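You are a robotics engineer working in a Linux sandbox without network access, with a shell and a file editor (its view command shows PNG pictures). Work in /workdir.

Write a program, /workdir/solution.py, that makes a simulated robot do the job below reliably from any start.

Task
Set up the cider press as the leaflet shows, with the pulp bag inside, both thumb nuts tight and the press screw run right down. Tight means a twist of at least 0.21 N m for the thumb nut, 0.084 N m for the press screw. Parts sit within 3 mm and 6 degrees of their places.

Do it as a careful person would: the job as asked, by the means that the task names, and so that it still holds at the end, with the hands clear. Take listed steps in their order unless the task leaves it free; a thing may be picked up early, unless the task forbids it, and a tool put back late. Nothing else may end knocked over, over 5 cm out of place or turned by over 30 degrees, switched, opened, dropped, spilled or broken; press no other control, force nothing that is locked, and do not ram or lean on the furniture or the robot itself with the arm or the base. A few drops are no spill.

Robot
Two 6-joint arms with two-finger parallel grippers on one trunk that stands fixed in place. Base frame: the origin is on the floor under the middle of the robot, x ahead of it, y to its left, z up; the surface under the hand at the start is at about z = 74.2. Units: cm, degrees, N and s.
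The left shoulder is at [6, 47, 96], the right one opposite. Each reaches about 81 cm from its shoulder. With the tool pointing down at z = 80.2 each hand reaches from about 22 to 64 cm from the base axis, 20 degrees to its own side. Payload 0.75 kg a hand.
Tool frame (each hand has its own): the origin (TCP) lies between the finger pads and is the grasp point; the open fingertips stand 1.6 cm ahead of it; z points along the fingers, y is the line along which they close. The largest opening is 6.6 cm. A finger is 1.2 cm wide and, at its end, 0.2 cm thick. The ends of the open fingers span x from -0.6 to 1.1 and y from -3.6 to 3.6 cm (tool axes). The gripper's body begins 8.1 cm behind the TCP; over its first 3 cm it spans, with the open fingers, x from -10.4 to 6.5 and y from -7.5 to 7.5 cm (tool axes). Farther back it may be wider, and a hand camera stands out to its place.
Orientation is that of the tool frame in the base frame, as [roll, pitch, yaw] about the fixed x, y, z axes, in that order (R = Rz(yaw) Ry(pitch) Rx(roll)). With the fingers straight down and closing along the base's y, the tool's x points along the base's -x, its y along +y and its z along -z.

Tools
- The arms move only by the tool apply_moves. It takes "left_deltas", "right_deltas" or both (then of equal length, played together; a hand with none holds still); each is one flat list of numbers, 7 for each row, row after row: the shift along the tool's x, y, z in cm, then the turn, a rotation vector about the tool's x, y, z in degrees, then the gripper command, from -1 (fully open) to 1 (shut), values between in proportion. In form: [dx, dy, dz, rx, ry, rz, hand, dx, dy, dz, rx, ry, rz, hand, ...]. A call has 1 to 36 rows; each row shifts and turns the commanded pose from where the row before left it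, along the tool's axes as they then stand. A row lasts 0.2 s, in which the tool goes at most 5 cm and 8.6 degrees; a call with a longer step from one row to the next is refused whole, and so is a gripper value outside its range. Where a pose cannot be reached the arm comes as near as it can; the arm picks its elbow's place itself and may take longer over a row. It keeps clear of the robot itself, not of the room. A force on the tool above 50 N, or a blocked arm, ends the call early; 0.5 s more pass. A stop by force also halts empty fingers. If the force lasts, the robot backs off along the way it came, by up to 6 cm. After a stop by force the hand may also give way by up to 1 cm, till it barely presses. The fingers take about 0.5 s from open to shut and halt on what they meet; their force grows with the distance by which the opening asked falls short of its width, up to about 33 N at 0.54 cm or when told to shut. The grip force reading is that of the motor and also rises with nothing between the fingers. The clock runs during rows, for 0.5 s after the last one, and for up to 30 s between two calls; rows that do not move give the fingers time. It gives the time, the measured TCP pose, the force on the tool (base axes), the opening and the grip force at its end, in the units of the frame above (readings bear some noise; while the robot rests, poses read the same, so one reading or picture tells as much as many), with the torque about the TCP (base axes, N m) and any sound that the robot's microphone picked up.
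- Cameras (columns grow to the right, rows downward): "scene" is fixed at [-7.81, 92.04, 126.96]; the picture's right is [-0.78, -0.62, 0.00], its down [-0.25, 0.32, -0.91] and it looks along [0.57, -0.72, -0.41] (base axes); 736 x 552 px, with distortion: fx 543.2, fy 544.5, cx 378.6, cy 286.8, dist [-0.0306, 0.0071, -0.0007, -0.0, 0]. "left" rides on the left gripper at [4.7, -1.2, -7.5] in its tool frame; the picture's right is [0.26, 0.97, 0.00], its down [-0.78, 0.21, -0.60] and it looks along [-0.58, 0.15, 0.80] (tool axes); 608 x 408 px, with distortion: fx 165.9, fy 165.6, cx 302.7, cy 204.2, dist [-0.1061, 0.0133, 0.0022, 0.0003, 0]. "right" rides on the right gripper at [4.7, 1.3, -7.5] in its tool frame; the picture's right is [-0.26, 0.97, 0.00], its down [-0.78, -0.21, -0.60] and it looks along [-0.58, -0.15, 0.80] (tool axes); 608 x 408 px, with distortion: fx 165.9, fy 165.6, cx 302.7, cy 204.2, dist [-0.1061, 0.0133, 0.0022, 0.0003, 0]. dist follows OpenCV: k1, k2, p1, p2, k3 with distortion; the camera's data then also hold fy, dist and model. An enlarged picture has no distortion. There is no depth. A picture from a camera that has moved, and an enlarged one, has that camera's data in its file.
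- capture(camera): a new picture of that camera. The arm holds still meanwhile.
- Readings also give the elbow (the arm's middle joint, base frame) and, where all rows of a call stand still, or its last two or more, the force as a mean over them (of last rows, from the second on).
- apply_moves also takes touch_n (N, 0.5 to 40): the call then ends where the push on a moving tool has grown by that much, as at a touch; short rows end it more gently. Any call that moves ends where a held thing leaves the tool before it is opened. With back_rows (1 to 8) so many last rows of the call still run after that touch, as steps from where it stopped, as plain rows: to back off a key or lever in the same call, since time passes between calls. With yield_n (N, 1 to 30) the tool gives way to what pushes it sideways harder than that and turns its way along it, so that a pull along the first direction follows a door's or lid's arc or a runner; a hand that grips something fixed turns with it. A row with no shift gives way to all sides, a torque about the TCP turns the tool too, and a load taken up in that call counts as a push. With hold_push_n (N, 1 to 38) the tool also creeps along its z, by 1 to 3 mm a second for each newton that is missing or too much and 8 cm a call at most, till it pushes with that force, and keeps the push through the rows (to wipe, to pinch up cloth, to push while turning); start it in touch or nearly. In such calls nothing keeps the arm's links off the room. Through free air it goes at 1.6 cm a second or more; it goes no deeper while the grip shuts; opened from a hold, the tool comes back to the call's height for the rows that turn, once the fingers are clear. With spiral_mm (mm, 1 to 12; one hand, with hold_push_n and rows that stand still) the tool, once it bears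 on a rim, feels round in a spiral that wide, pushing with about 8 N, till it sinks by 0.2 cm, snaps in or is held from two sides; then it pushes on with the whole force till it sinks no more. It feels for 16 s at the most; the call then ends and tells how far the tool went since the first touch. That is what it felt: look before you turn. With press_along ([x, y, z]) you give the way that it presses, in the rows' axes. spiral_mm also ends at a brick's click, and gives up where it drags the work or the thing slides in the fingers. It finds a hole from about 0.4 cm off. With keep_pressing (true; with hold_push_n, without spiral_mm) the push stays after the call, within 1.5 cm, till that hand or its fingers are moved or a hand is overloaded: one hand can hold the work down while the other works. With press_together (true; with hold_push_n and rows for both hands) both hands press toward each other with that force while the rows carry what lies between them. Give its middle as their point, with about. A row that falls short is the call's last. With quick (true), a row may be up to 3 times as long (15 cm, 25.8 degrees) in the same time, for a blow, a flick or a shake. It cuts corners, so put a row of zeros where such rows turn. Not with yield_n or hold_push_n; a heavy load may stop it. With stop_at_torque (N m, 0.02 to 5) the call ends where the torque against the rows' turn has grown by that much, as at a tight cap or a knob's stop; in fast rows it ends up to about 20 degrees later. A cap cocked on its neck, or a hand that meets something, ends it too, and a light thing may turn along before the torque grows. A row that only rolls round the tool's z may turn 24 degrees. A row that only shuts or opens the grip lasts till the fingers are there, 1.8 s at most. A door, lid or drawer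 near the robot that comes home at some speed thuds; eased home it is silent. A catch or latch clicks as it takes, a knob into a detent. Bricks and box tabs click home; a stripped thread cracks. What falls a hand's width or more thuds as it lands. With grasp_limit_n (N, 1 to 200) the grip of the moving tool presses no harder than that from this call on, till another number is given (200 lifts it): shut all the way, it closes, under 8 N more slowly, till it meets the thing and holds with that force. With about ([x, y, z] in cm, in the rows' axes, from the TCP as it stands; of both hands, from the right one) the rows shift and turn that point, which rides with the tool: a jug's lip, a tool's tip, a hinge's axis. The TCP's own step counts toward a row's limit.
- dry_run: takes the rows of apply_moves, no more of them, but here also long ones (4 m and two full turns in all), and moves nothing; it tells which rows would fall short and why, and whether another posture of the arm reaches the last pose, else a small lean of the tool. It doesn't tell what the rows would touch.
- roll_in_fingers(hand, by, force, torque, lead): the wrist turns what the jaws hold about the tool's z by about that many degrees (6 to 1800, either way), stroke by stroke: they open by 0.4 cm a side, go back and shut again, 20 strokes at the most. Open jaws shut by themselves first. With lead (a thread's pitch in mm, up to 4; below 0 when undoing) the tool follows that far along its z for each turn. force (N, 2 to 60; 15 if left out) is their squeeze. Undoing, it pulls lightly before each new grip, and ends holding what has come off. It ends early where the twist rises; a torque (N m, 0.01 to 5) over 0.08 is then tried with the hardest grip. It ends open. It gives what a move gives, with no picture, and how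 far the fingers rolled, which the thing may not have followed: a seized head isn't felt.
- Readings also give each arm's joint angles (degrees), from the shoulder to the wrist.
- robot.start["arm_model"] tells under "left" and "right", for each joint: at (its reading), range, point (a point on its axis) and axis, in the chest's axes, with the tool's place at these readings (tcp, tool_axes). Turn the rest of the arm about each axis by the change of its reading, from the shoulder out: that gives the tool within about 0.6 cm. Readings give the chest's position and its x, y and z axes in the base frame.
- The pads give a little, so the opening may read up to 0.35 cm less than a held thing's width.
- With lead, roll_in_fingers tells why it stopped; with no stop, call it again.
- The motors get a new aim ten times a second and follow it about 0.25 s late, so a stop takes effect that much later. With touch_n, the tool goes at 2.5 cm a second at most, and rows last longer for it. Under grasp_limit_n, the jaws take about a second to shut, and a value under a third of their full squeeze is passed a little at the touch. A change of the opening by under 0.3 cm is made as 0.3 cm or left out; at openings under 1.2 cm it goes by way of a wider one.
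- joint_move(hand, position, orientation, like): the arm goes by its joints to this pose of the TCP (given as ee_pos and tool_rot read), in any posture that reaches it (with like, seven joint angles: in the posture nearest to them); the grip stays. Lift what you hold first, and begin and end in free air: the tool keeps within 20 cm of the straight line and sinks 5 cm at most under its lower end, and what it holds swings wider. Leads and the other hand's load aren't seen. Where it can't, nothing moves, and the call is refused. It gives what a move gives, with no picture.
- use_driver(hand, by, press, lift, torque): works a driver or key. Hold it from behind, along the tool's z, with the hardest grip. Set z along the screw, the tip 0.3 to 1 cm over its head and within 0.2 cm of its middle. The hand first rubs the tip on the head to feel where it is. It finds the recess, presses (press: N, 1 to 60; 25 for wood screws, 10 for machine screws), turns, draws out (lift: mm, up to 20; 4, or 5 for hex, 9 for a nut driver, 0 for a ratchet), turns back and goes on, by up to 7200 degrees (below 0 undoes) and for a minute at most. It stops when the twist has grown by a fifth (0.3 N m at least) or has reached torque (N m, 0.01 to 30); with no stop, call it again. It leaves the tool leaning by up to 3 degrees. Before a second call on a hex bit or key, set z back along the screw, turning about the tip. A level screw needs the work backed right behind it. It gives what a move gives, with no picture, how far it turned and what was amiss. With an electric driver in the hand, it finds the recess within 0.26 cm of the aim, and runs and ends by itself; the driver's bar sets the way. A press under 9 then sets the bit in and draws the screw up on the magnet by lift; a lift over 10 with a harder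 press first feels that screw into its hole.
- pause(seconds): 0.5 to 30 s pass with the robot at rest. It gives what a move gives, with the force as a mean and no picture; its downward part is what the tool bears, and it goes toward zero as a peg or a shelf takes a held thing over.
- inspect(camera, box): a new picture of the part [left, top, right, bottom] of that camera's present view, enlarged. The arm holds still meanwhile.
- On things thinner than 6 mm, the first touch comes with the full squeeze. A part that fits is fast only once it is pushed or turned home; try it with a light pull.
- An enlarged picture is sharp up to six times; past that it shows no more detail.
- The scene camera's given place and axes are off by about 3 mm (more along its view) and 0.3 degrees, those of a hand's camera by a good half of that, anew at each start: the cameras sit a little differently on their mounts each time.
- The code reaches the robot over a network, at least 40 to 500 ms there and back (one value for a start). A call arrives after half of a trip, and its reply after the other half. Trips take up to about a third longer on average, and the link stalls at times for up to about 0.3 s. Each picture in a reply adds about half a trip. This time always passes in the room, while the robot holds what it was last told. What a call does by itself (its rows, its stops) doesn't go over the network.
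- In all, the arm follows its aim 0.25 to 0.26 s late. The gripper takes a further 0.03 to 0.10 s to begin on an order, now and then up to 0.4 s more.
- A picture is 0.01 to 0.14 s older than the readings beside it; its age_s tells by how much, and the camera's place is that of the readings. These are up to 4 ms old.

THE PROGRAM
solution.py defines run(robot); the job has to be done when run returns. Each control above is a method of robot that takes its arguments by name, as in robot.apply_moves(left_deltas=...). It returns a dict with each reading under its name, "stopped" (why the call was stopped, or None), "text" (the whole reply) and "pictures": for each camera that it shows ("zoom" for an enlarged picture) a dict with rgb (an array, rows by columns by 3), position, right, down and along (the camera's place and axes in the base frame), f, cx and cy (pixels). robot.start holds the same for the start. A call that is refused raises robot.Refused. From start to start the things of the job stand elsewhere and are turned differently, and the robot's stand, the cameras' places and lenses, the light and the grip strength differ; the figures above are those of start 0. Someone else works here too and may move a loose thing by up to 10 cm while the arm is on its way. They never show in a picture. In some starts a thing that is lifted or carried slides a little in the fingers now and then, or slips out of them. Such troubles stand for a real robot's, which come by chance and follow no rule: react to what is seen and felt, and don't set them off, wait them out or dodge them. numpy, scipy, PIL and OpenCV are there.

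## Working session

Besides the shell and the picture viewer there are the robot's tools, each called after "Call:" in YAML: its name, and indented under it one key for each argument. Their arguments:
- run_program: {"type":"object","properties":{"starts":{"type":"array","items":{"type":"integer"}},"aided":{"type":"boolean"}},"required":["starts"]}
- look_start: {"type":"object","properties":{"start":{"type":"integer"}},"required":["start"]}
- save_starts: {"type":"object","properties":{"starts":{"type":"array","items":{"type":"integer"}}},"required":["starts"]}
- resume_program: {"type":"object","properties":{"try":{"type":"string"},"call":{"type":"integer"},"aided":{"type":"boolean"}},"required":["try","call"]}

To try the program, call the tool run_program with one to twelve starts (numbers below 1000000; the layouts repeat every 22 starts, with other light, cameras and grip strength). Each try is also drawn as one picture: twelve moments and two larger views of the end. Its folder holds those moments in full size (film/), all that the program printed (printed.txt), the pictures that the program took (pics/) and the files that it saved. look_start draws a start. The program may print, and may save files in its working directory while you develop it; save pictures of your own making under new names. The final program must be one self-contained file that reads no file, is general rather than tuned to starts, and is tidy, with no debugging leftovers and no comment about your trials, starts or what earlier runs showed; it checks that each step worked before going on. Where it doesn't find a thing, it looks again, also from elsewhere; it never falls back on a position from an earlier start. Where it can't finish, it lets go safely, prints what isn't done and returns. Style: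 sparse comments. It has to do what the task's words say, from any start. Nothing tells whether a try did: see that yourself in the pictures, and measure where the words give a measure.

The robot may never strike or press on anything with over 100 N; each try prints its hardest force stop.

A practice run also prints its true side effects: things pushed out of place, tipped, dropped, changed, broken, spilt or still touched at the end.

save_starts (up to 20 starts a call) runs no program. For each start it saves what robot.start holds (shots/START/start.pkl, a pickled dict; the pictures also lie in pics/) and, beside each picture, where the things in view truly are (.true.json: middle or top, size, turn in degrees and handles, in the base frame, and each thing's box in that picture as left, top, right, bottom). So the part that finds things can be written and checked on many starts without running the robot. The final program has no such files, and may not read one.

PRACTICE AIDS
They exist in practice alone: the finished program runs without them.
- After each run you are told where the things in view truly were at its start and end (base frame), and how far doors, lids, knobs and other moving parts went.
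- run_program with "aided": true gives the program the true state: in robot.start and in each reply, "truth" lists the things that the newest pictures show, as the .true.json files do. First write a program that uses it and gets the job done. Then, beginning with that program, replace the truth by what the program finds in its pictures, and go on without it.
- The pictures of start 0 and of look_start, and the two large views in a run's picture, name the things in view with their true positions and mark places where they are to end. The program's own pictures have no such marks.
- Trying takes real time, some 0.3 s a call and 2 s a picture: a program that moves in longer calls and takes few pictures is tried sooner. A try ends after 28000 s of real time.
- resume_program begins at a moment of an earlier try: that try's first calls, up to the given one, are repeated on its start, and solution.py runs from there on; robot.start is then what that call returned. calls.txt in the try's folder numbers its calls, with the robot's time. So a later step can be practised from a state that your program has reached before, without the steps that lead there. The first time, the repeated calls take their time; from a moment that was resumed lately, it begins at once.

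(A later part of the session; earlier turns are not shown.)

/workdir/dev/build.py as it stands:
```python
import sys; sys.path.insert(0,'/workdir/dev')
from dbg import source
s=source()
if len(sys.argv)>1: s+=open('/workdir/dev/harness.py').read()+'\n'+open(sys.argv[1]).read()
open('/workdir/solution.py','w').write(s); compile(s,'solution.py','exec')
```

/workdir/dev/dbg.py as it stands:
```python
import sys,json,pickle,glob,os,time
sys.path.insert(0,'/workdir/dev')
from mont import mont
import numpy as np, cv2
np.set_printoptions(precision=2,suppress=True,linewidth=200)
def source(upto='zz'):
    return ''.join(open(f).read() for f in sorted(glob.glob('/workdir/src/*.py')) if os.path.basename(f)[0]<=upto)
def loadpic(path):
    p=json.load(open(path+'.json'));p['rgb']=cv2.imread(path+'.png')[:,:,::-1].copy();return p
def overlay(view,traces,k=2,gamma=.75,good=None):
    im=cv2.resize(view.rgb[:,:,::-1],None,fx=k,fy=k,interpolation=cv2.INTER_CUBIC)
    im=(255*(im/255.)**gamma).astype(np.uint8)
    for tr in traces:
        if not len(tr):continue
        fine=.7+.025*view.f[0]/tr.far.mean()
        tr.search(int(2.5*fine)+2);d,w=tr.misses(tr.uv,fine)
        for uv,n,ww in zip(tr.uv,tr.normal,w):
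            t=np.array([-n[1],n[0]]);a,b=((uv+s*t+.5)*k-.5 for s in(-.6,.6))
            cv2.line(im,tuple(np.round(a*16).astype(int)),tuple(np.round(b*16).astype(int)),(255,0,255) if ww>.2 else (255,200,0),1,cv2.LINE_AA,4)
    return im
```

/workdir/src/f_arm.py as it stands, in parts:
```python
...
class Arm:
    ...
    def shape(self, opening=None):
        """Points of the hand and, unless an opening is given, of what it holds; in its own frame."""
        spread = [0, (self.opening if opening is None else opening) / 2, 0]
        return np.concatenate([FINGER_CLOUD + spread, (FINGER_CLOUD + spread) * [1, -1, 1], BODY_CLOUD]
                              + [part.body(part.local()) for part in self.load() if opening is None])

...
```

View /workdir/tmp/a.png

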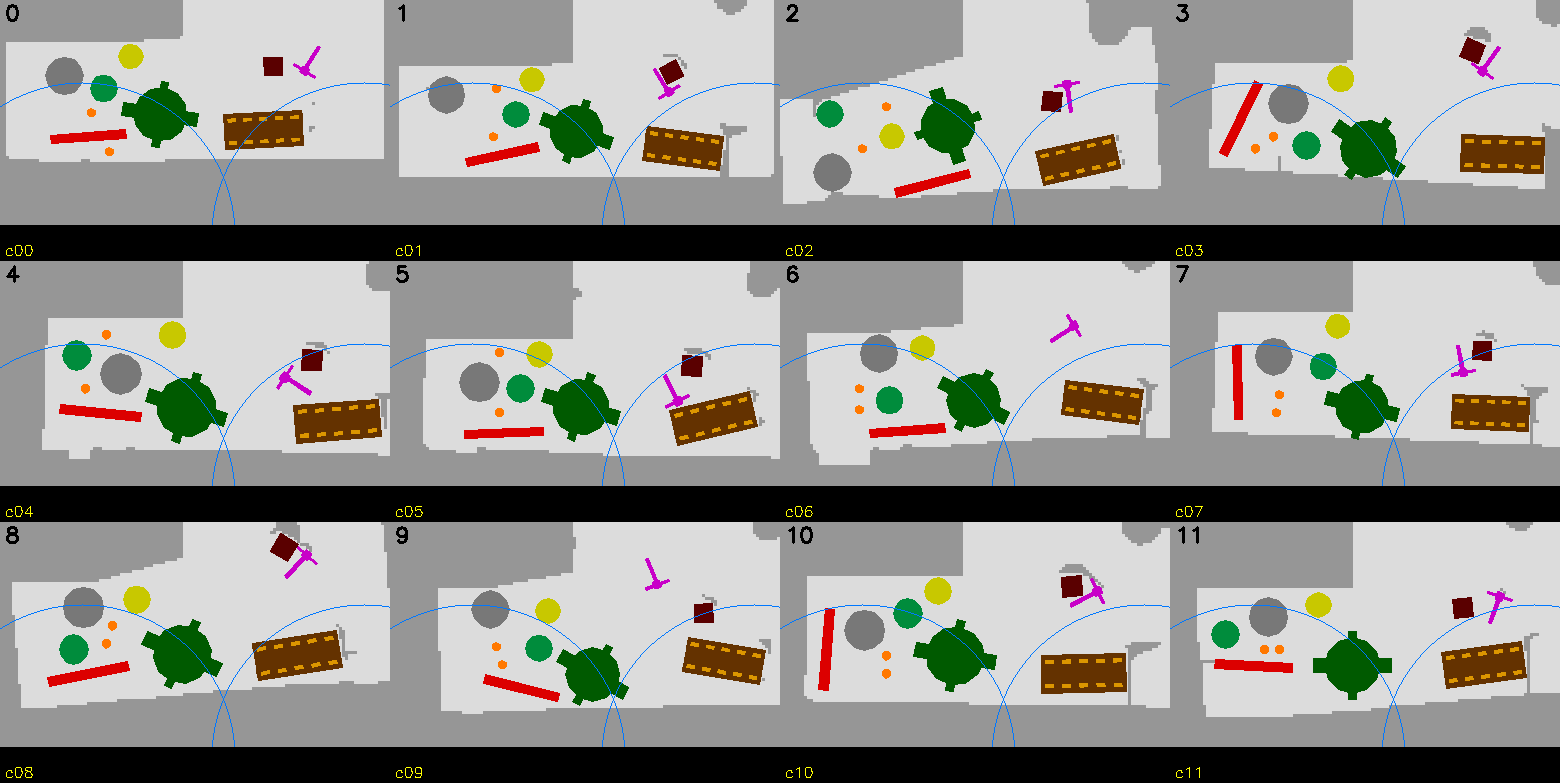

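```bash
cd /workdir && python3 -c "
import cv2
im=cv2.imread('runs/023_start0/film.png'); print(im.shape); h=im.shape[0]; cv2.imwrite('tmp/a.png',im[int(h*0.52):])"; cat > dev/m_b.py <<'E'
N=int(os.getcwd().split('start')[-1].split('_')[0]) if 'start' in os.getcwd() else -1
TRIES=5
DROPS={44:dict(s1=[2.7],s4=[2.9],s7=[3],hoop=[1.8],nut0=[1.9]),
46:dict(s0=[0.9],s3=[1.3],s6=[2.8],bag=[1.6],screw=[2.8]),
47:dict(s2=[3],s5=[2.85],s9=[2.9],plate=[1.8],beam=[1.7]),
49:dict(s0=[1.15],s8=[2.8],hoop=[2],nut1=[2]),
51:dict(s5=[2.6],bag=[2.8],beam=[2]),
53:dict(s2=[1.2],s6=[3],plate=[1.6],screw=[3]),
54:dict(s3=[2.75],hoop=[1.5],bag=[3],nut0=[1.7],screw=[1.6]),
55:dict(s4=[1.1],s9=[3],plate=[2],beam=[1.85],nut1=[1.8])}.get(N,{})
E
python3 dev/build.py dev/m_b.py; df -h /workdir | tail -1
```

```text
(1000, 1280, 3)
/dev/vda        252G   30G   52G  37% /
```

View /workdir/tmp/a.png

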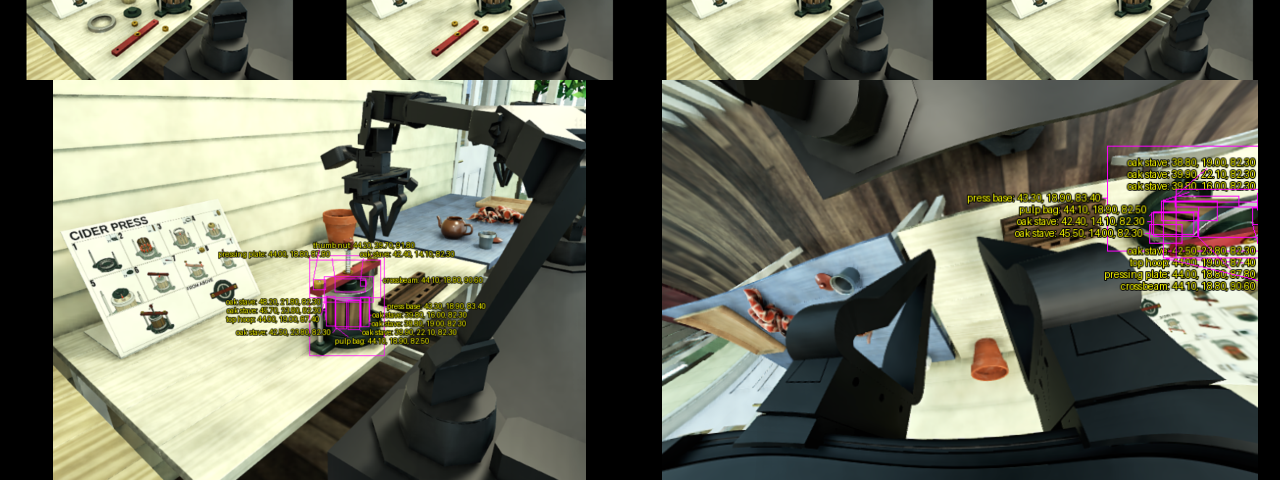

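```bash
cd /workdir && cat dev/m_b.py && wc -l src/*.py solution.py && ls runs | tail -12
```

```text
N=int(os.getcwd().split('start')[-1].split('_')[0]) if 'start' in os.getcwd() else -1
TRIES=5
DROPS={44:dict(s1=[2.7],s4=[2.9],s7=[3],hoop=[1.8],nut0=[1.9]),
46:dict(s0=[0.9],s3=[1.3],s6=[2.8],bag=[1.6],screw=[2.8]),
47:dict(s2=[3],s5=[2.85],s9=[2.9],plate=[1.8],beam=[1.7]),
49:dict(s0=[1.15],s8=[2.8],hoop=[2],nut1=[2]),
51:dict(s5=[2.6],bag=[2.8],beam=[2]),
53:dict(s2=[1.2],s6=[3],plate=[1.6],screw=[3]),
54:dict(s3=[2.75],hoop=[1.5],bag=[3],nut0=[1.7],screw=[1.6]),
55:dict(s4=[1.1],s9=[3],plate=[2],beam=[1.85],nut1=[1.8])}.get(N,{})
    99 src/a_geom.py
   115 src/b_solid.py
   164 src/c_view.py
   118 src/d_parts.py
   192 src/e_belief.py
   274 src/f_arm.py
   193 src/g_find.py
   320 src/h_bench.py
   475 src/i_hands.py
   273 src/j_job.py
  2370 solution.py
  4593 total
022_start5
022_start6
022_start9
023_start0
023_start1
023_start10
023_start33
023_start4
023_start6
023_start7
023_start8
024_start10
```

Call:
run_program:
  starts: [44,46,47,49,51,53,54,55]
  aided: true

```text
start 44: the program ran to its end; ended at 2240 s after 1179 calls; force stops 0; side effects: cp nut2 on the floor; picture: runs/025_start44/film.png
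truly, at the start (base frame, cm): press base middle [60.3, 6.2, 83.4], turned -91.0 degrees; oak stave middle [37.2, -3.8, 80.8], turned -89.0 degrees; oak stave middle [37.3, -9.1, 80.8], turned -89.0 degrees; oak stave middle [37.4, -14.3, 80.8], turned -89.0 degrees; oak stave middle [37.5, -19.6, 80.8], turned -89.0 degrees; oak stave middle [37.7, -24.9, 80.8], turned -89.0 degrees; oak stave middle [44.7, -3.6, 80.8], turned -89.0 degrees; oak stave middle [44.8, -8.9, 80.8], turned -89.0 degrees; oak stave middle [44.9, -14.2, 80.8], turned -89.0 degrees; oak stave middle [45.1, -19.4, 80.8], turned -89.0 degrees; oak stave middle [45.2, -24.7, 80.8], turned -89.0 degrees; top hoop middle [60.4, 52.0, 75.1], turned 32.0 degrees; pulp bag middle [66.6, 29.7, 80.0], turned -49.0 degrees; pressing plate middle [50.4, 32.7, 75.6], turned 7.0 degrees; crossbeam middle [41.3, 33.7, 75.1], turned -88.0 degrees; thumb nut middle [42.4, 10.5, 74.9], turned 137.0 degrees
truly, at the end (base frame, cm): press base middle [45.6, 20.1, 83.4], turned -99.0 degrees; oak stave middle [41.7, 17.6, 82.3], turned 117.0 degrees; oak stave middle [42.7, 23.7, 82.3], turned 45.0 degrees; oak stave middle [48.6, 24.5, 82.3], turned -28.0 degrees; oak stave middle [51.5, 19.1, 82.3], turned -99.0 degrees; oak stave middle [47.1, 14.8, 82.3], turned -171.0 degrees; oak stave middle [44.0, 15.4, 82.3], turned -27.0 degrees; oak stave middle [41.2, 20.8, 82.3], turned -99.0 degrees; oak stave middle [45.6, 25.1, 82.3], turned 9.0 degrees; oak stave middle [51.0, 22.3, 82.3], turned -63.0 degrees; oak stave middle [50.0, 16.3, 82.3], turned 45.0 degrees; top hoop middle [46.4, 20.0, 87.4], turned -9.0 degrees; pulp bag middle [46.6, 19.9, 82.5], turned -89.0 degrees; pressing plate middle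 [46.3, 19.9, 87.8], turned 50.0 degrees; crossbeam middle [46.4, 20.0, 90.6], turned -100.0 degrees; thumb nut middle [48.1, 30.6, 91.8], turned -123.0 degrees
the stave slipped from the left hand.
the stave slipped from the left hand.
the stave slipped from the left hand.
the hoop slipped from the left hand.
the nut slipped from the left hand.
the nut is not to be found.
the nut is not to be found.
the nut is not to be found.
the nut is not to be found.
FAILED nut0

start 46: the program ran to its end; ended at 401 s after 221 calls; force stops 0; side effects: cp stave5 is still touched; picture: runs/025_start46/film.png
truly, at the start (base frame, cm): press base middle [51.8, 10.3, 83.3], turned -10.0 degrees; oak stave middle [24.3, -15.6, 80.7], turned -78.0 degrees; oak stave middle [25.4, -20.9, 80.7], turned -78.0 degrees; oak stave middle [26.5, -26.1, 80.7], turned -78.0 degrees; oak stave middle [27.6, -31.3, 80.7], turned -78.0 degrees; oak stave middle [28.7, -36.6, 80.7], turned -78.0 degrees; oak stave middle [31.8, -14.1, 80.7], turned -78.0 degrees; oak stave middle [32.9, -19.3, 80.7], turned -78.0 degrees; oak stave middle [34.0, -24.5, 80.7], turned -78.0 degrees; oak stave middle [35.1, -29.8, 80.7], turned -78.0 degrees; oak stave middle [36.2, -35.0, 80.7], turned -78.0 degrees; top hoop middle [26.8, 56.7, 74.9], turned 154.0 degrees; pulp bag middle [38.7, 36.7, 79.9], turned 176.0 degrees; pressing plate middle [46.5, 57.5, 75.3], turned 9.0 degrees; crossbeam middle [22.9, 23.2, 74.9], turned -76.0 degrees; thumb nut middle [31.3, -1.0, 74.7], turned 18.0 degrees
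truly, at the end (base frame, cm): press base middle [42.9, 15.7, 83.3], turned 22.0 degrees; oak stave middle [24.3, -15.6, 80.7], turned -78.0 degrees; oak stave middle [25.4, -20.9, 80.7], turned -78.0 degrees; oak stave middle [26.5, -26.1, 80.7], turned -78.0 degrees; oak stave middle [27.6, -31.3, 80.7], turned -78.0 degrees; oak stave middle [30.1, -45.4, 82.4], turned 15.0 degrees; oak stave middle [31.8, -14.1, 80.7], turned -78.0 degrees; oak stave middle [32.9, -19.3, 80.7], turned -78.0 degrees; oak stave middle [34.0, -24.5, 80.7], turned -78.0 degrees; oak stave middle [35.1, -29.8, 80.7], turned -78.0 degrees; oak stave middle [36.2, -35.0, 80.7], turned -78.0 degrees; top hoop middle [26.8, 56.7, 74.9], turned 154.0 degrees; pulp bag middle [38.7, 36.7, 79.9], turned 176.0 degrees; pressing plate middle [46.5, 57.5, 75.3], turned 9.0 degrees; crossbeam middle [22.9, 23.2, 74.9], turned -76.0 degrees; thumb nut middle [34.8, 46.6, 74.7], turned 38.0 degrees
the left hand missed the stave.
the left hand missed the stave.
the stave does not show in the right hand.
the stave does not show in the right hand.
the stave does not show in the right hand.
FAILED s0
the stave does not show in the right hand.

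start 47: the program ran to its end; ended at 2397 s after 1226 calls; force stops 0; side effects: cp stave8 on the floor; picture: runs/025_start47/film.png
truly, at the start (base frame, cm): press base middle [54.2, -3.7, 84.6], turned -90.0 degrees; oak stave middle [30.3, -25.0, 81.9], turned -91.0 degrees; oak stave middle [30.2, -30.6, 81.9], turned -91.0 degrees; oak stave middle [30.0, -36.1, 81.9], turned -91.0 degrees; oak stave middle [29.9, -41.7, 81.9], turned -91.0 degrees; oak stave middle [29.7, -47.3, 81.9], turned -91.0 degrees; oak stave middle [38.3, -25.2, 81.9], turned -91.0 degrees; oak stave middle [38.1, -30.8, 81.9], turned -91.0 degrees; oak stave middle [38.0, -36.3, 81.9], turned -91.0 degrees; oak stave middle [37.9, -41.9, 81.9], turned -91.0 degrees; oak stave middle [37.7, -47.5, 81.9], turned -91.0 degrees; top hoop middle [50.4, 35.6, 75.9], turned 144.0 degrees; pulp bag middle [58.9, 18.1, 81.0], turned -170.0 degrees; pressing plate middle [44.5, 19.7, 76.3], turned 173.0 degrees; crossbeam middle [33.9, 24.2, 75.9], turned -86.0 degrees; thumb nut middle [36.7, 4.1, 75.6], turned -29.0 degrees
truly, at the end (base frame, cm): press base middle [37.9, 11.1, 84.6], turned -112.0 degrees; oak stave middle [33.6, 12.8, 83.5], turned -112.0 degrees; oak stave middle [39.1, 16.2, 83.5], turned -4.0 degrees; oak stave middle [42.2, 15.0, 83.5], turned -40.0 degrees; oak stave middle [43.8, 8.8, 83.5], turned -112.0 degrees; oak stave middle [38.4, 5.3, 83.5], turned 178.0 degrees; oak stave middle [33.4, 9.4, 83.5], turned -75.0 degrees; oak stave middle [35.8, 15.4, 83.5], turned 32.0 degrees; oak stave middle [23.5, 26.5, 1.4], turned 127.0 degrees; oak stave middle [44.0, 12.1, 83.5], turned -76.0 degrees; oak stave middle [41.6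, 6.1, 83.5], turned -148.0 degrees; top hoop middle [38.7, 10.9, 88.8], turned 174.0 degrees; pulp bag middle [38.9, 10.9, 83.6], turned 160.0 degrees; pressing plate middle [38.7, 10.7, 89.3], turned 122.0 degrees; crossbeam middle [38.7, 10.7, 92.2], turned -111.0 degrees; thumb nut middle [34.4, 0.1, 93.5], turned 98.0 degrees
the stave slipped from the left hand.
the stave slipped from the left hand.
the stave is not where it was.
the stave is not where it was.
the stave is not where it was.
the stave is not where it was.
the stave is not where it was.
the stave is not where it was.
the stave is not where it was.
FAILED s9
the plate slipped from the left hand.
the beam is not where it was.
the beam slipped from the left hand.

start 49: the program ran to its end; ended at 1968 s after 1090 calls; force stops 0; side effects: none; picture: runs/025_start49/film.png
truly, at the start (base frame, cm): press base middle [42.0, 2.3, 83.1], turned -95.0 degrees; oak stave middle [26.6, -23.2, 80.4], turned -77.0 degrees; oak stave middle [27.9, -28.6, 80.4], turned -77.0 degrees; oak stave middle [29.1, -34.0, 80.4], turned -77.0 degrees; oak stave middle [30.4, -39.4, 80.4], turned -77.0 degrees; oak stave middle [31.6, -44.7, 80.4], turned -77.0 degrees; oak stave middle [34.3, -21.4, 80.4], turned -77.0 degrees; oak stave middle [35.6, -26.8, 80.4], turned -77.0 degrees; oak stave middle [36.8, -32.2, 80.4], turned -77.0 degrees; oak stave middle [38.1, -37.6, 80.4], turned -77.0 degrees; oak stave middle [39.3, -43.0, 80.4], turned -77.0 degrees; top hoop middle [44.8, 45.0, 74.4], turned -153.0 degrees; pulp bag middle [54.1, 25.0, 79.6], turned -54.0 degrees; pressing plate middle [39.8, 23.9, 74.9], turned -113.0 degrees; crossbeam middle [28.0, 36.8, 74.4], turned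 92.0 degrees; thumb nut middle [27.8, 9.9, 74.2], turned -16.0 degrees
truly, at the end (base frame, cm): press base middle [35.9, 10.1, 83.1], turned -109.0 degrees; oak stave middle [31.4, 8.3, 82.0], turned -73.0 degrees; oak stave middle [33.6, 14.2, 82.0], turned 35.0 degrees; oak stave middle [39.8, 14.1, 82.0], turned -37.0 degrees; oak stave middle [41.7, 8.1, 82.0], turned -109.0 degrees; oak stave middle [36.5, 4.2, 82.0], turned -1.0 degrees; oak stave middle [33.3, 5.6, 82.0], turned 143.0 degrees; oak stave middle [31.6, 11.6, 82.0], turned 71.0 degrees; oak stave middle [36.7, 15.1, 82.0], turned -1.0 degrees; oak stave middle [41.8, 11.4, 82.0], turned -72.0 degrees; oak stave middle [39.7, 5.5, 82.0], turned -145.0 degrees; top hoop middle [36.7, 9.4, 87.3], turned 150.0 degrees; pulp bag middle [36.7, 9.9, 82.1], turned -88.0 degrees; pressing plate middle [36.6, 9.7, 87.7], turned -113.0 degrees; crossbeam middle [36.6, 9.8, 90.6], turned -109.0 degrees; thumb nut middle [32.9, -0.8, 91.9], turned 9.0 degrees
the stave slipped from the right hand.
the stave slipped from the left hand.
the hoop slipped from the left hand.
the left hand missed the hoop.
the left hand missed the hoop.
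the left hand missed the hoop.
the left wrist cannot follow.
FAILED hoop
'numpy.bool' object cannot be interpreted as an integer.
'numpy.bool' object cannot be interpreted as an integer.
'numpy.bool' object cannot be interpreted as an integer.
'numpy.bool' object cannot be interpreted as an integer.
'numpy.bool' object cannot be interpreted as an integer.
FAILED bag
the nut slipped from the left hand.
'numpy.bool' object cannot be interpreted as an integer.
'numpy.bool' object cannot be interpreted as an integer.
'numpy.bool' object cannot be interpreted as an integer.
'numpy.bool' object cannot be interpreted as an integer.
FAILED nut1

start 51: the program ran to its end; ended at 3521 s after 1817 calls; force stops 0; side effects: cp beam on the floor; cp screw is still touched; picture: runs/025_start51/film.png
truly, at the start (base frame, cm): press base middle [46.3, -2.0, 82.9], turned -87.0 degrees; oak stave middle [30.8, -21.7, 80.4], turned -92.0 degrees; oak stave middle [30.6, -26.9, 80.4], turned -92.0 degrees; oak stave middle [30.4, -32.2, 80.4], turned -92.0 degrees; oak stave middle [30.3, -37.4, 80.4], turned -92.0 degrees; oak stave middle [30.1, -42.6, 80.4], turned -92.0 degrees; oak stave middle [38.3, -22.0, 80.4], turned -92.0 degrees; oak stave middle [38.1, -27.2, 80.4], turned -92.0 degrees; oak stave middle [37.9, -32.4, 80.4], turned -92.0 degrees; oak stave middle [37.7, -37.6, 80.4], turned -92.0 degrees; oak stave middle [37.5, -42.9, 80.4], turned -92.0 degrees; top hoop middle [52.3, 40.2, 74.7], turned 111.0 degrees; pulp bag middle [62.6, 18.9, 79.6], turned -89.0 degrees; pressing plate middle [49.2, 23.7, 75.2], turned -44.0 degrees; crossbeam middle [31.6, 18.4, 74.7], turned 92.0 degrees; thumb nut middle [30.0, -3.3, 74.5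], turned -147.0 degrees
truly, at the end (base frame, cm): 
the beam slipped from the left hand.
the stave slipped from the left hand.
no hand can get at the stave.
no hand can get at the stave.
no hand can get at the stave.
no hand can get at the stave.
no hand can get at the stave.
no hand can get at the stave.
no hand can get at the stave.
FAILED s9
the bag slipped from the left hand.
the bag is not to be found.
the bag is not to be found.
the bag is not to be found.
the bag is not to be found.
FAILED bag
the plate slipped from the left hand.
the base is not where it was.
the bag is not to be found.
the bag is not to be found.
the bag is not to be found.
FAILED plate
the beam slipped from the left hand.
the bag is not to be found.
the bag is not to be found.
the bag is not to be found.
the bag is not to be found.
FAILED beam
<<run_path>.Part object at 0x7f504a781a90> is not in list.
the bag is not to be found.
the bag is not to be found.
the bag is not to be found.
the bag is not to be found.
FAILED nut0
<<run_path>.Part object at 0x7f504a781a90> is not in list.
the bag is not to be found.
the bag is not to be found.
the bag is not to be found.
the bag is not to be found.
FAILED nut1
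<<run_path>.Part object at 0x7f504a781a90> is not in list.
the bag is not to be found.
the bag is not to be found.
the bag is not to be found.
the bag is not to be found.
FAILED screw

start 53: the program ran to its end; ended at 2526 s after 1148 calls; force stops 0; side effects: none; picture: runs/025_start53/film.png
truly, at the start (base frame, cm): press base middle [49.8, -1.4, 82.5], turned 92.0 degrees; oak stave middle [36.9, -26.0, 79.9], turned -100.0 degrees; oak stave middle [35.9, -31.2, 79.9], turned -100.0 degrees; oak stave middle [35.0, -36.4, 79.9], turned -100.0 degrees; oak stave middle [34.0, -41.6, 79.9], turned -100.0 degrees; oak stave middle [33.1, -46.8, 79.9], turned -100.0 degrees; oak stave middle [44.3, -27.4, 79.9], turned -100.0 degrees; oak stave middle [43.3, -32.6, 79.9], turned -100.0 degrees; oak stave middle [42.4, -37.8, 79.9], turned -100.0 degrees; oak stave middle [41.5, -43.0, 79.9], turned -100.0 degrees; oak stave middle [40.5, -48.2, 79.9], turned -100.0 degrees; top hoop middle [56.1, 41.1, 74.2], turned 13.0 degrees; pulp bag middle [55.5, 21.8, 79.1], turned -63.0 degrees; pressing plate middle [43.1, 24.7, 74.6], turned 96.0 degrees; crossbeam middle [29.9, 30.6, 74.2], turned -104.0 degrees; thumb nut middle [43.7, 15.3, 74.0], turned -44.0 degrees
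truly, at the end (base frame, cm): press base middle [35.1, 7.2, 82.5], turned 62.0 degrees; oak stave middle [39.4, 8.2, 81.4], turned -82.0 degrees; oak stave middle [36.7, 2.9, 81.4], turned -155.0 degrees; oak stave middle [30.7, 4.0, 81.4], turned 133.0 degrees; oak stave middle [30.0, 10.0, 81.4], turned 62.0 degrees; oak stave middle [35.4, 12.7, 81.4], turned -11.0 degrees; oak stave middle [38.2, 11.1, 81.4], turned -47.0 degrees; oak stave middle [39.0, 5.1, 81.4], turned -119.0 degrees; oak stave middle [33.5, 2.5, 81.4], turned 170.0 degrees; oak stave middle [29.3, 6.9, 81.4], turned 97.0 degrees; oak stave middle [32.2, 12.3, 81.4], turned 25.0 degrees; top hoop middle [34.4, 7.5, 86.5], turned -21.0 degrees; pulp bag middle [34.4, 7.4, 81.6], turned -87.0 degrees; pressing plate middle [41.1, 14.0, 79.5], turned 157.0 degrees; crossbeam middle [34.5, 7.6, 89.7], turned -118.0 degrees; thumb nut middle [39.6, 17.1, 90.9], turned -36.0 degrees
the stave slipped from the right hand.
the stave slipped from the left hand.
the stave is not where it was.
the plate slipped from the left hand.
no hand can get at the plate.
no hand can get at the plate.
no hand can get at the plate.
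no hand can get at the plate.
FAILED plate
the screw slipped from the right hand.
the right hand missed the screw.
the right hand missed the screw.
the right hand missed the screw.
the right hand missed the screw.
FAILED screw

start 54: the program ran to its end; ended at 1892 s after 970 calls; force stops 0; side effects: cp bag is still touched; picture: runs/025_start54/film.png
truly, at the start (base frame, cm): press base middle [54.9, 0.9, 83.4], turned -91.0 degrees; oak stave middle [30.0, -15.4, 80.7], turned -89.0 degrees; oak stave middle [30.1, -21.1, 80.7], turned -89.0 degrees; oak stave middle [30.3, -26.8, 80.7], turned -89.0 degrees; oak stave middle [30.4, -32.5, 80.7], turned -89.0 degrees; oak stave middle [30.5, -38.2, 80.7], turned -89.0 degrees; oak stave middle [38.2, -15.2, 80.7], turned -89.0 degrees; oak stave middle [38.3, -20.9, 80.7], turned -89.0 degrees; oak stave middle [38.4, -26.6, 80.7], turned -89.0 degrees; oak stave middle [38.5, -32.3, 80.7], turned -89.0 degrees; oak stave middle [38.6, -38.0, 80.7], turned -89.0 degrees; top hoop middle [48.7, 46.5, 74.5], turned 175.0 degrees; pulp bag middle [61.6, 22.1, 79.8], turned 105.0 degrees; pressing plate middle [42.1, 25.7, 74.9], turned -18.0 degrees; crossbeam middle [27.3, 18.3, 74.5], turned -95.0 degrees; thumb nut middle [35.4, 11.8, 74.2], turned 174.0 degrees
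truly, at the end (base frame, cm): press base middle [36.3, 15.3, 83.4], turned -90.0 degrees; oak stave middle [30.0, -15.4, 80.7], turned -89.0 degrees; oak stave middle [30.2, -21.1, 80.7], turned -89.0 degrees; oak stave middle [38.8, 20.6, 82.3], turned -18.0 degrees; oak stave middle [42.7, 15.3, 82.3], turned -90.0 degrees; oak stave middle [38.9, 9.9, 82.3], turned -162.0 degrees; oak stave middle [38.2, -15.2, 80.7], turned -89.0 degrees; oak stave middle [38.3, -20.9, 80.7], turned -89.0 degrees; oak stave middle [43.5, 25.9, 74.0], turned -144.0 degrees; oak stave middle [41.6, 18.6, 82.3], turned -54.0 degrees; oak stave middle [41.6, 12.0, 82.3], turned -126.0 degrees; top hoop middle [32.2, 15.6, 79.3], turned 46.0 degrees; pulp bag middle [21.8, 28.2, 77.7], turned -70.0 degrees; pressing plate middle [44.3, 46.2, 74.9], turned 23.0 degrees; crossbeam middle [37.2, 15.2, 91.2], turned -90.0 degrees; thumb nut middle [40.0, 22.3, 77.7], turned 149.0 degrees
nterpreted as an integer.
'numpy.bool' object cannot be interpreted as an integer.
'numpy.bool' object cannot be interpreted as an integer.
'numpy.bool' object cannot be interpreted as an integer.
FAILED s6
'numpy.bool' object cannot be interpreted as an integer.
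'numpy.bool' object cannot be interpreted as an integer.
'numpy.bool' object cannot be interpreted as an integer.
'numpy.bool' object cannot be interpreted as an integer.
'numpy.bool' object cannot be interpreted as an integer.
FAILED s7
'numpy.bool' object cannot be interpreted as an integer.
'numpy.bool' object cannot be interpreted as an integer.
'numpy.bool' object cannot be interpreted as an integer.
'numpy.bool' object cannot be interpreted as an integer.
'numpy.bool' object cannot be interpreted as an integer.
FAILED s8
'numpy.bool' object cannot be interpreted as an integer.
'numpy.bool' object cannot be interpreted as an integer.
'numpy.bool' object cannot be interpreted as an integer.
'numpy.bool' object cannot be interpreted as an integer.
'numpy.bool' object cannot be interpreted as an integer.
FAILED s9
the hoop slipped from the left hand.
'numpy.bool' object cannot be interpreted as an integer.
'numpy.bool' object cannot be interpreted as an integer.
'numpy.bool' object cannot be interpreted as an integer.
'numpy.bool' object cannot be interpreted as an integer.
FAILED hoop
the bag slipped from the left hand.
'numpy.bool' object cannot be interpreted as an integer.
'numpy.bool' object cannot be interpreted as an integer.
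'numpy.bool' object cannot be interpreted as an integer.
'numpy.bool' object cannot be interpreted as an integer.
FAILED bag
<<run_path>.Part object at 0x7f2529f6e430> is not in list.
'numpy.bool' object cannot be interpreted as an integer.
'numpy.bool' object cannot be interpreted as an integer.
'numpy.bool' object cannot be interpreted as an integer.
'numpy.bool' object cannot be interpreted as an integer.
FAILED plate
the nut slipped from the left hand.
'numpy.bool' object cannot be interpreted as an integer.
'numpy.bool' object cannot be interpreted as an integer.
'numpy.bool' object cannot be interpreted as an integer.
'numpy.bool' object cannot be interpreted as an integer.
FAILED nut0
the screw slipped from the right hand.
'numpy.bool' object cannot be interpreted as an integer.
'numpy.bool' object cannot be interpreted as an integer.
'numpy.bool' object cannot be interpreted as an integer.
'numpy.bool' object cannot be interpreted as an integer.
FAILED screw

start 55: the program ran to its end; ended at 2048 s after 1144 calls; force stops 10, the hardest at 59 N; side effects: cp nut2 on the floor; picture: runs/025_start55/film.png
truly, at the start (base frame, cm): press base middle [51.3, 2.8, 83.5], turned -82.0 degrees; oak stave middle [31.8, -19.9, 80.9], turned -82.0 degrees; oak stave middle [32.5, -25.3, 80.9], turned -82.0 degrees; oak stave middle [33.2, -30.7, 80.9], turned -82.0 degrees; oak stave middle [33.9, -36.1, 80.9], turned -82.0 degrees; oak stave middle [34.7, -41.4, 80.9], turned -82.0 degrees; oak stave middle [39.5, -18.9, 80.9], turned -82.0 degrees; oak stave middle [40.2, -24.3, 80.9], turned -82.0 degrees; oak stave middle [40.9, -29.7, 80.9], turned -82.0 degrees; oak stave middle [41.6, -35.0, 80.9], turned -82.0 degrees; oak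 stave middle [42.4, -40.4, 80.9], turned -82.0 degrees; top hoop middle [52.8, 41.9, 75.0], turned 38.0 degrees; pulp bag middle [56.8, 25.1, 80.1], turned 139.0 degrees; pressing plate middle [31.7, 15.5, 75.5], turned -14.0 degrees; crossbeam middle [36.6, 46.7, 75.0], turned 87.0 degrees; thumb nut middle [29.3, -0.3, 74.8], turned -78.0 degrees
truly, at the end (base frame, cm): press base middle [35.7, 14.3, 83.5], turned -89.0 degrees; oak stave middle [32.2, 11.1, 82.5], turned -53.0 degrees; oak stave middle [32.1, 17.3, 82.5], turned -125.0 degrees; oak stave middle [38.1, 19.4, 82.5], turned -17.0 degrees; oak stave middle [41.8, 14.4, 82.5], turned -89.0 degrees; oak stave middle [38.2, 9.2, 82.5], turned -161.0 degrees; oak stave middle [34.9, 9.2, 82.5], turned -17.0 degrees; oak stave middle [31.1, 14.2, 82.5], turned 91.0 degrees; oak stave middle [34.8, 19.3, 82.5], turned 19.0 degrees; oak stave middle [40.8, 17.4, 82.5], turned -54.0 degrees; oak stave middle [40.8, 11.2, 82.5], turned -125.0 degrees; top hoop middle [36.4, 14.3, 87.7], turned -13.0 degrees; pulp bag middle [36.7, 14.3, 82.6], turned 131.0 degrees; pressing plate middle [36.4, 14.3, 88.1], turned -41.0 degrees; crossbeam middle [36.5, 14.3, 91.0], turned -89.0 degrees; thumb nut middle [36.6, 3.1, 92.3], turned -140.0 degrees
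the right arm was stopped.
the stave slipped from the left hand.
the plate slipped from the left hand.
the beam slipped from the left hand.
the nut slipped from the left hand.
no hand can get at the nut.
no hand can get at the nut.
no hand can get at the nut.
no hand can get at the nut.
FAILED nut1
```

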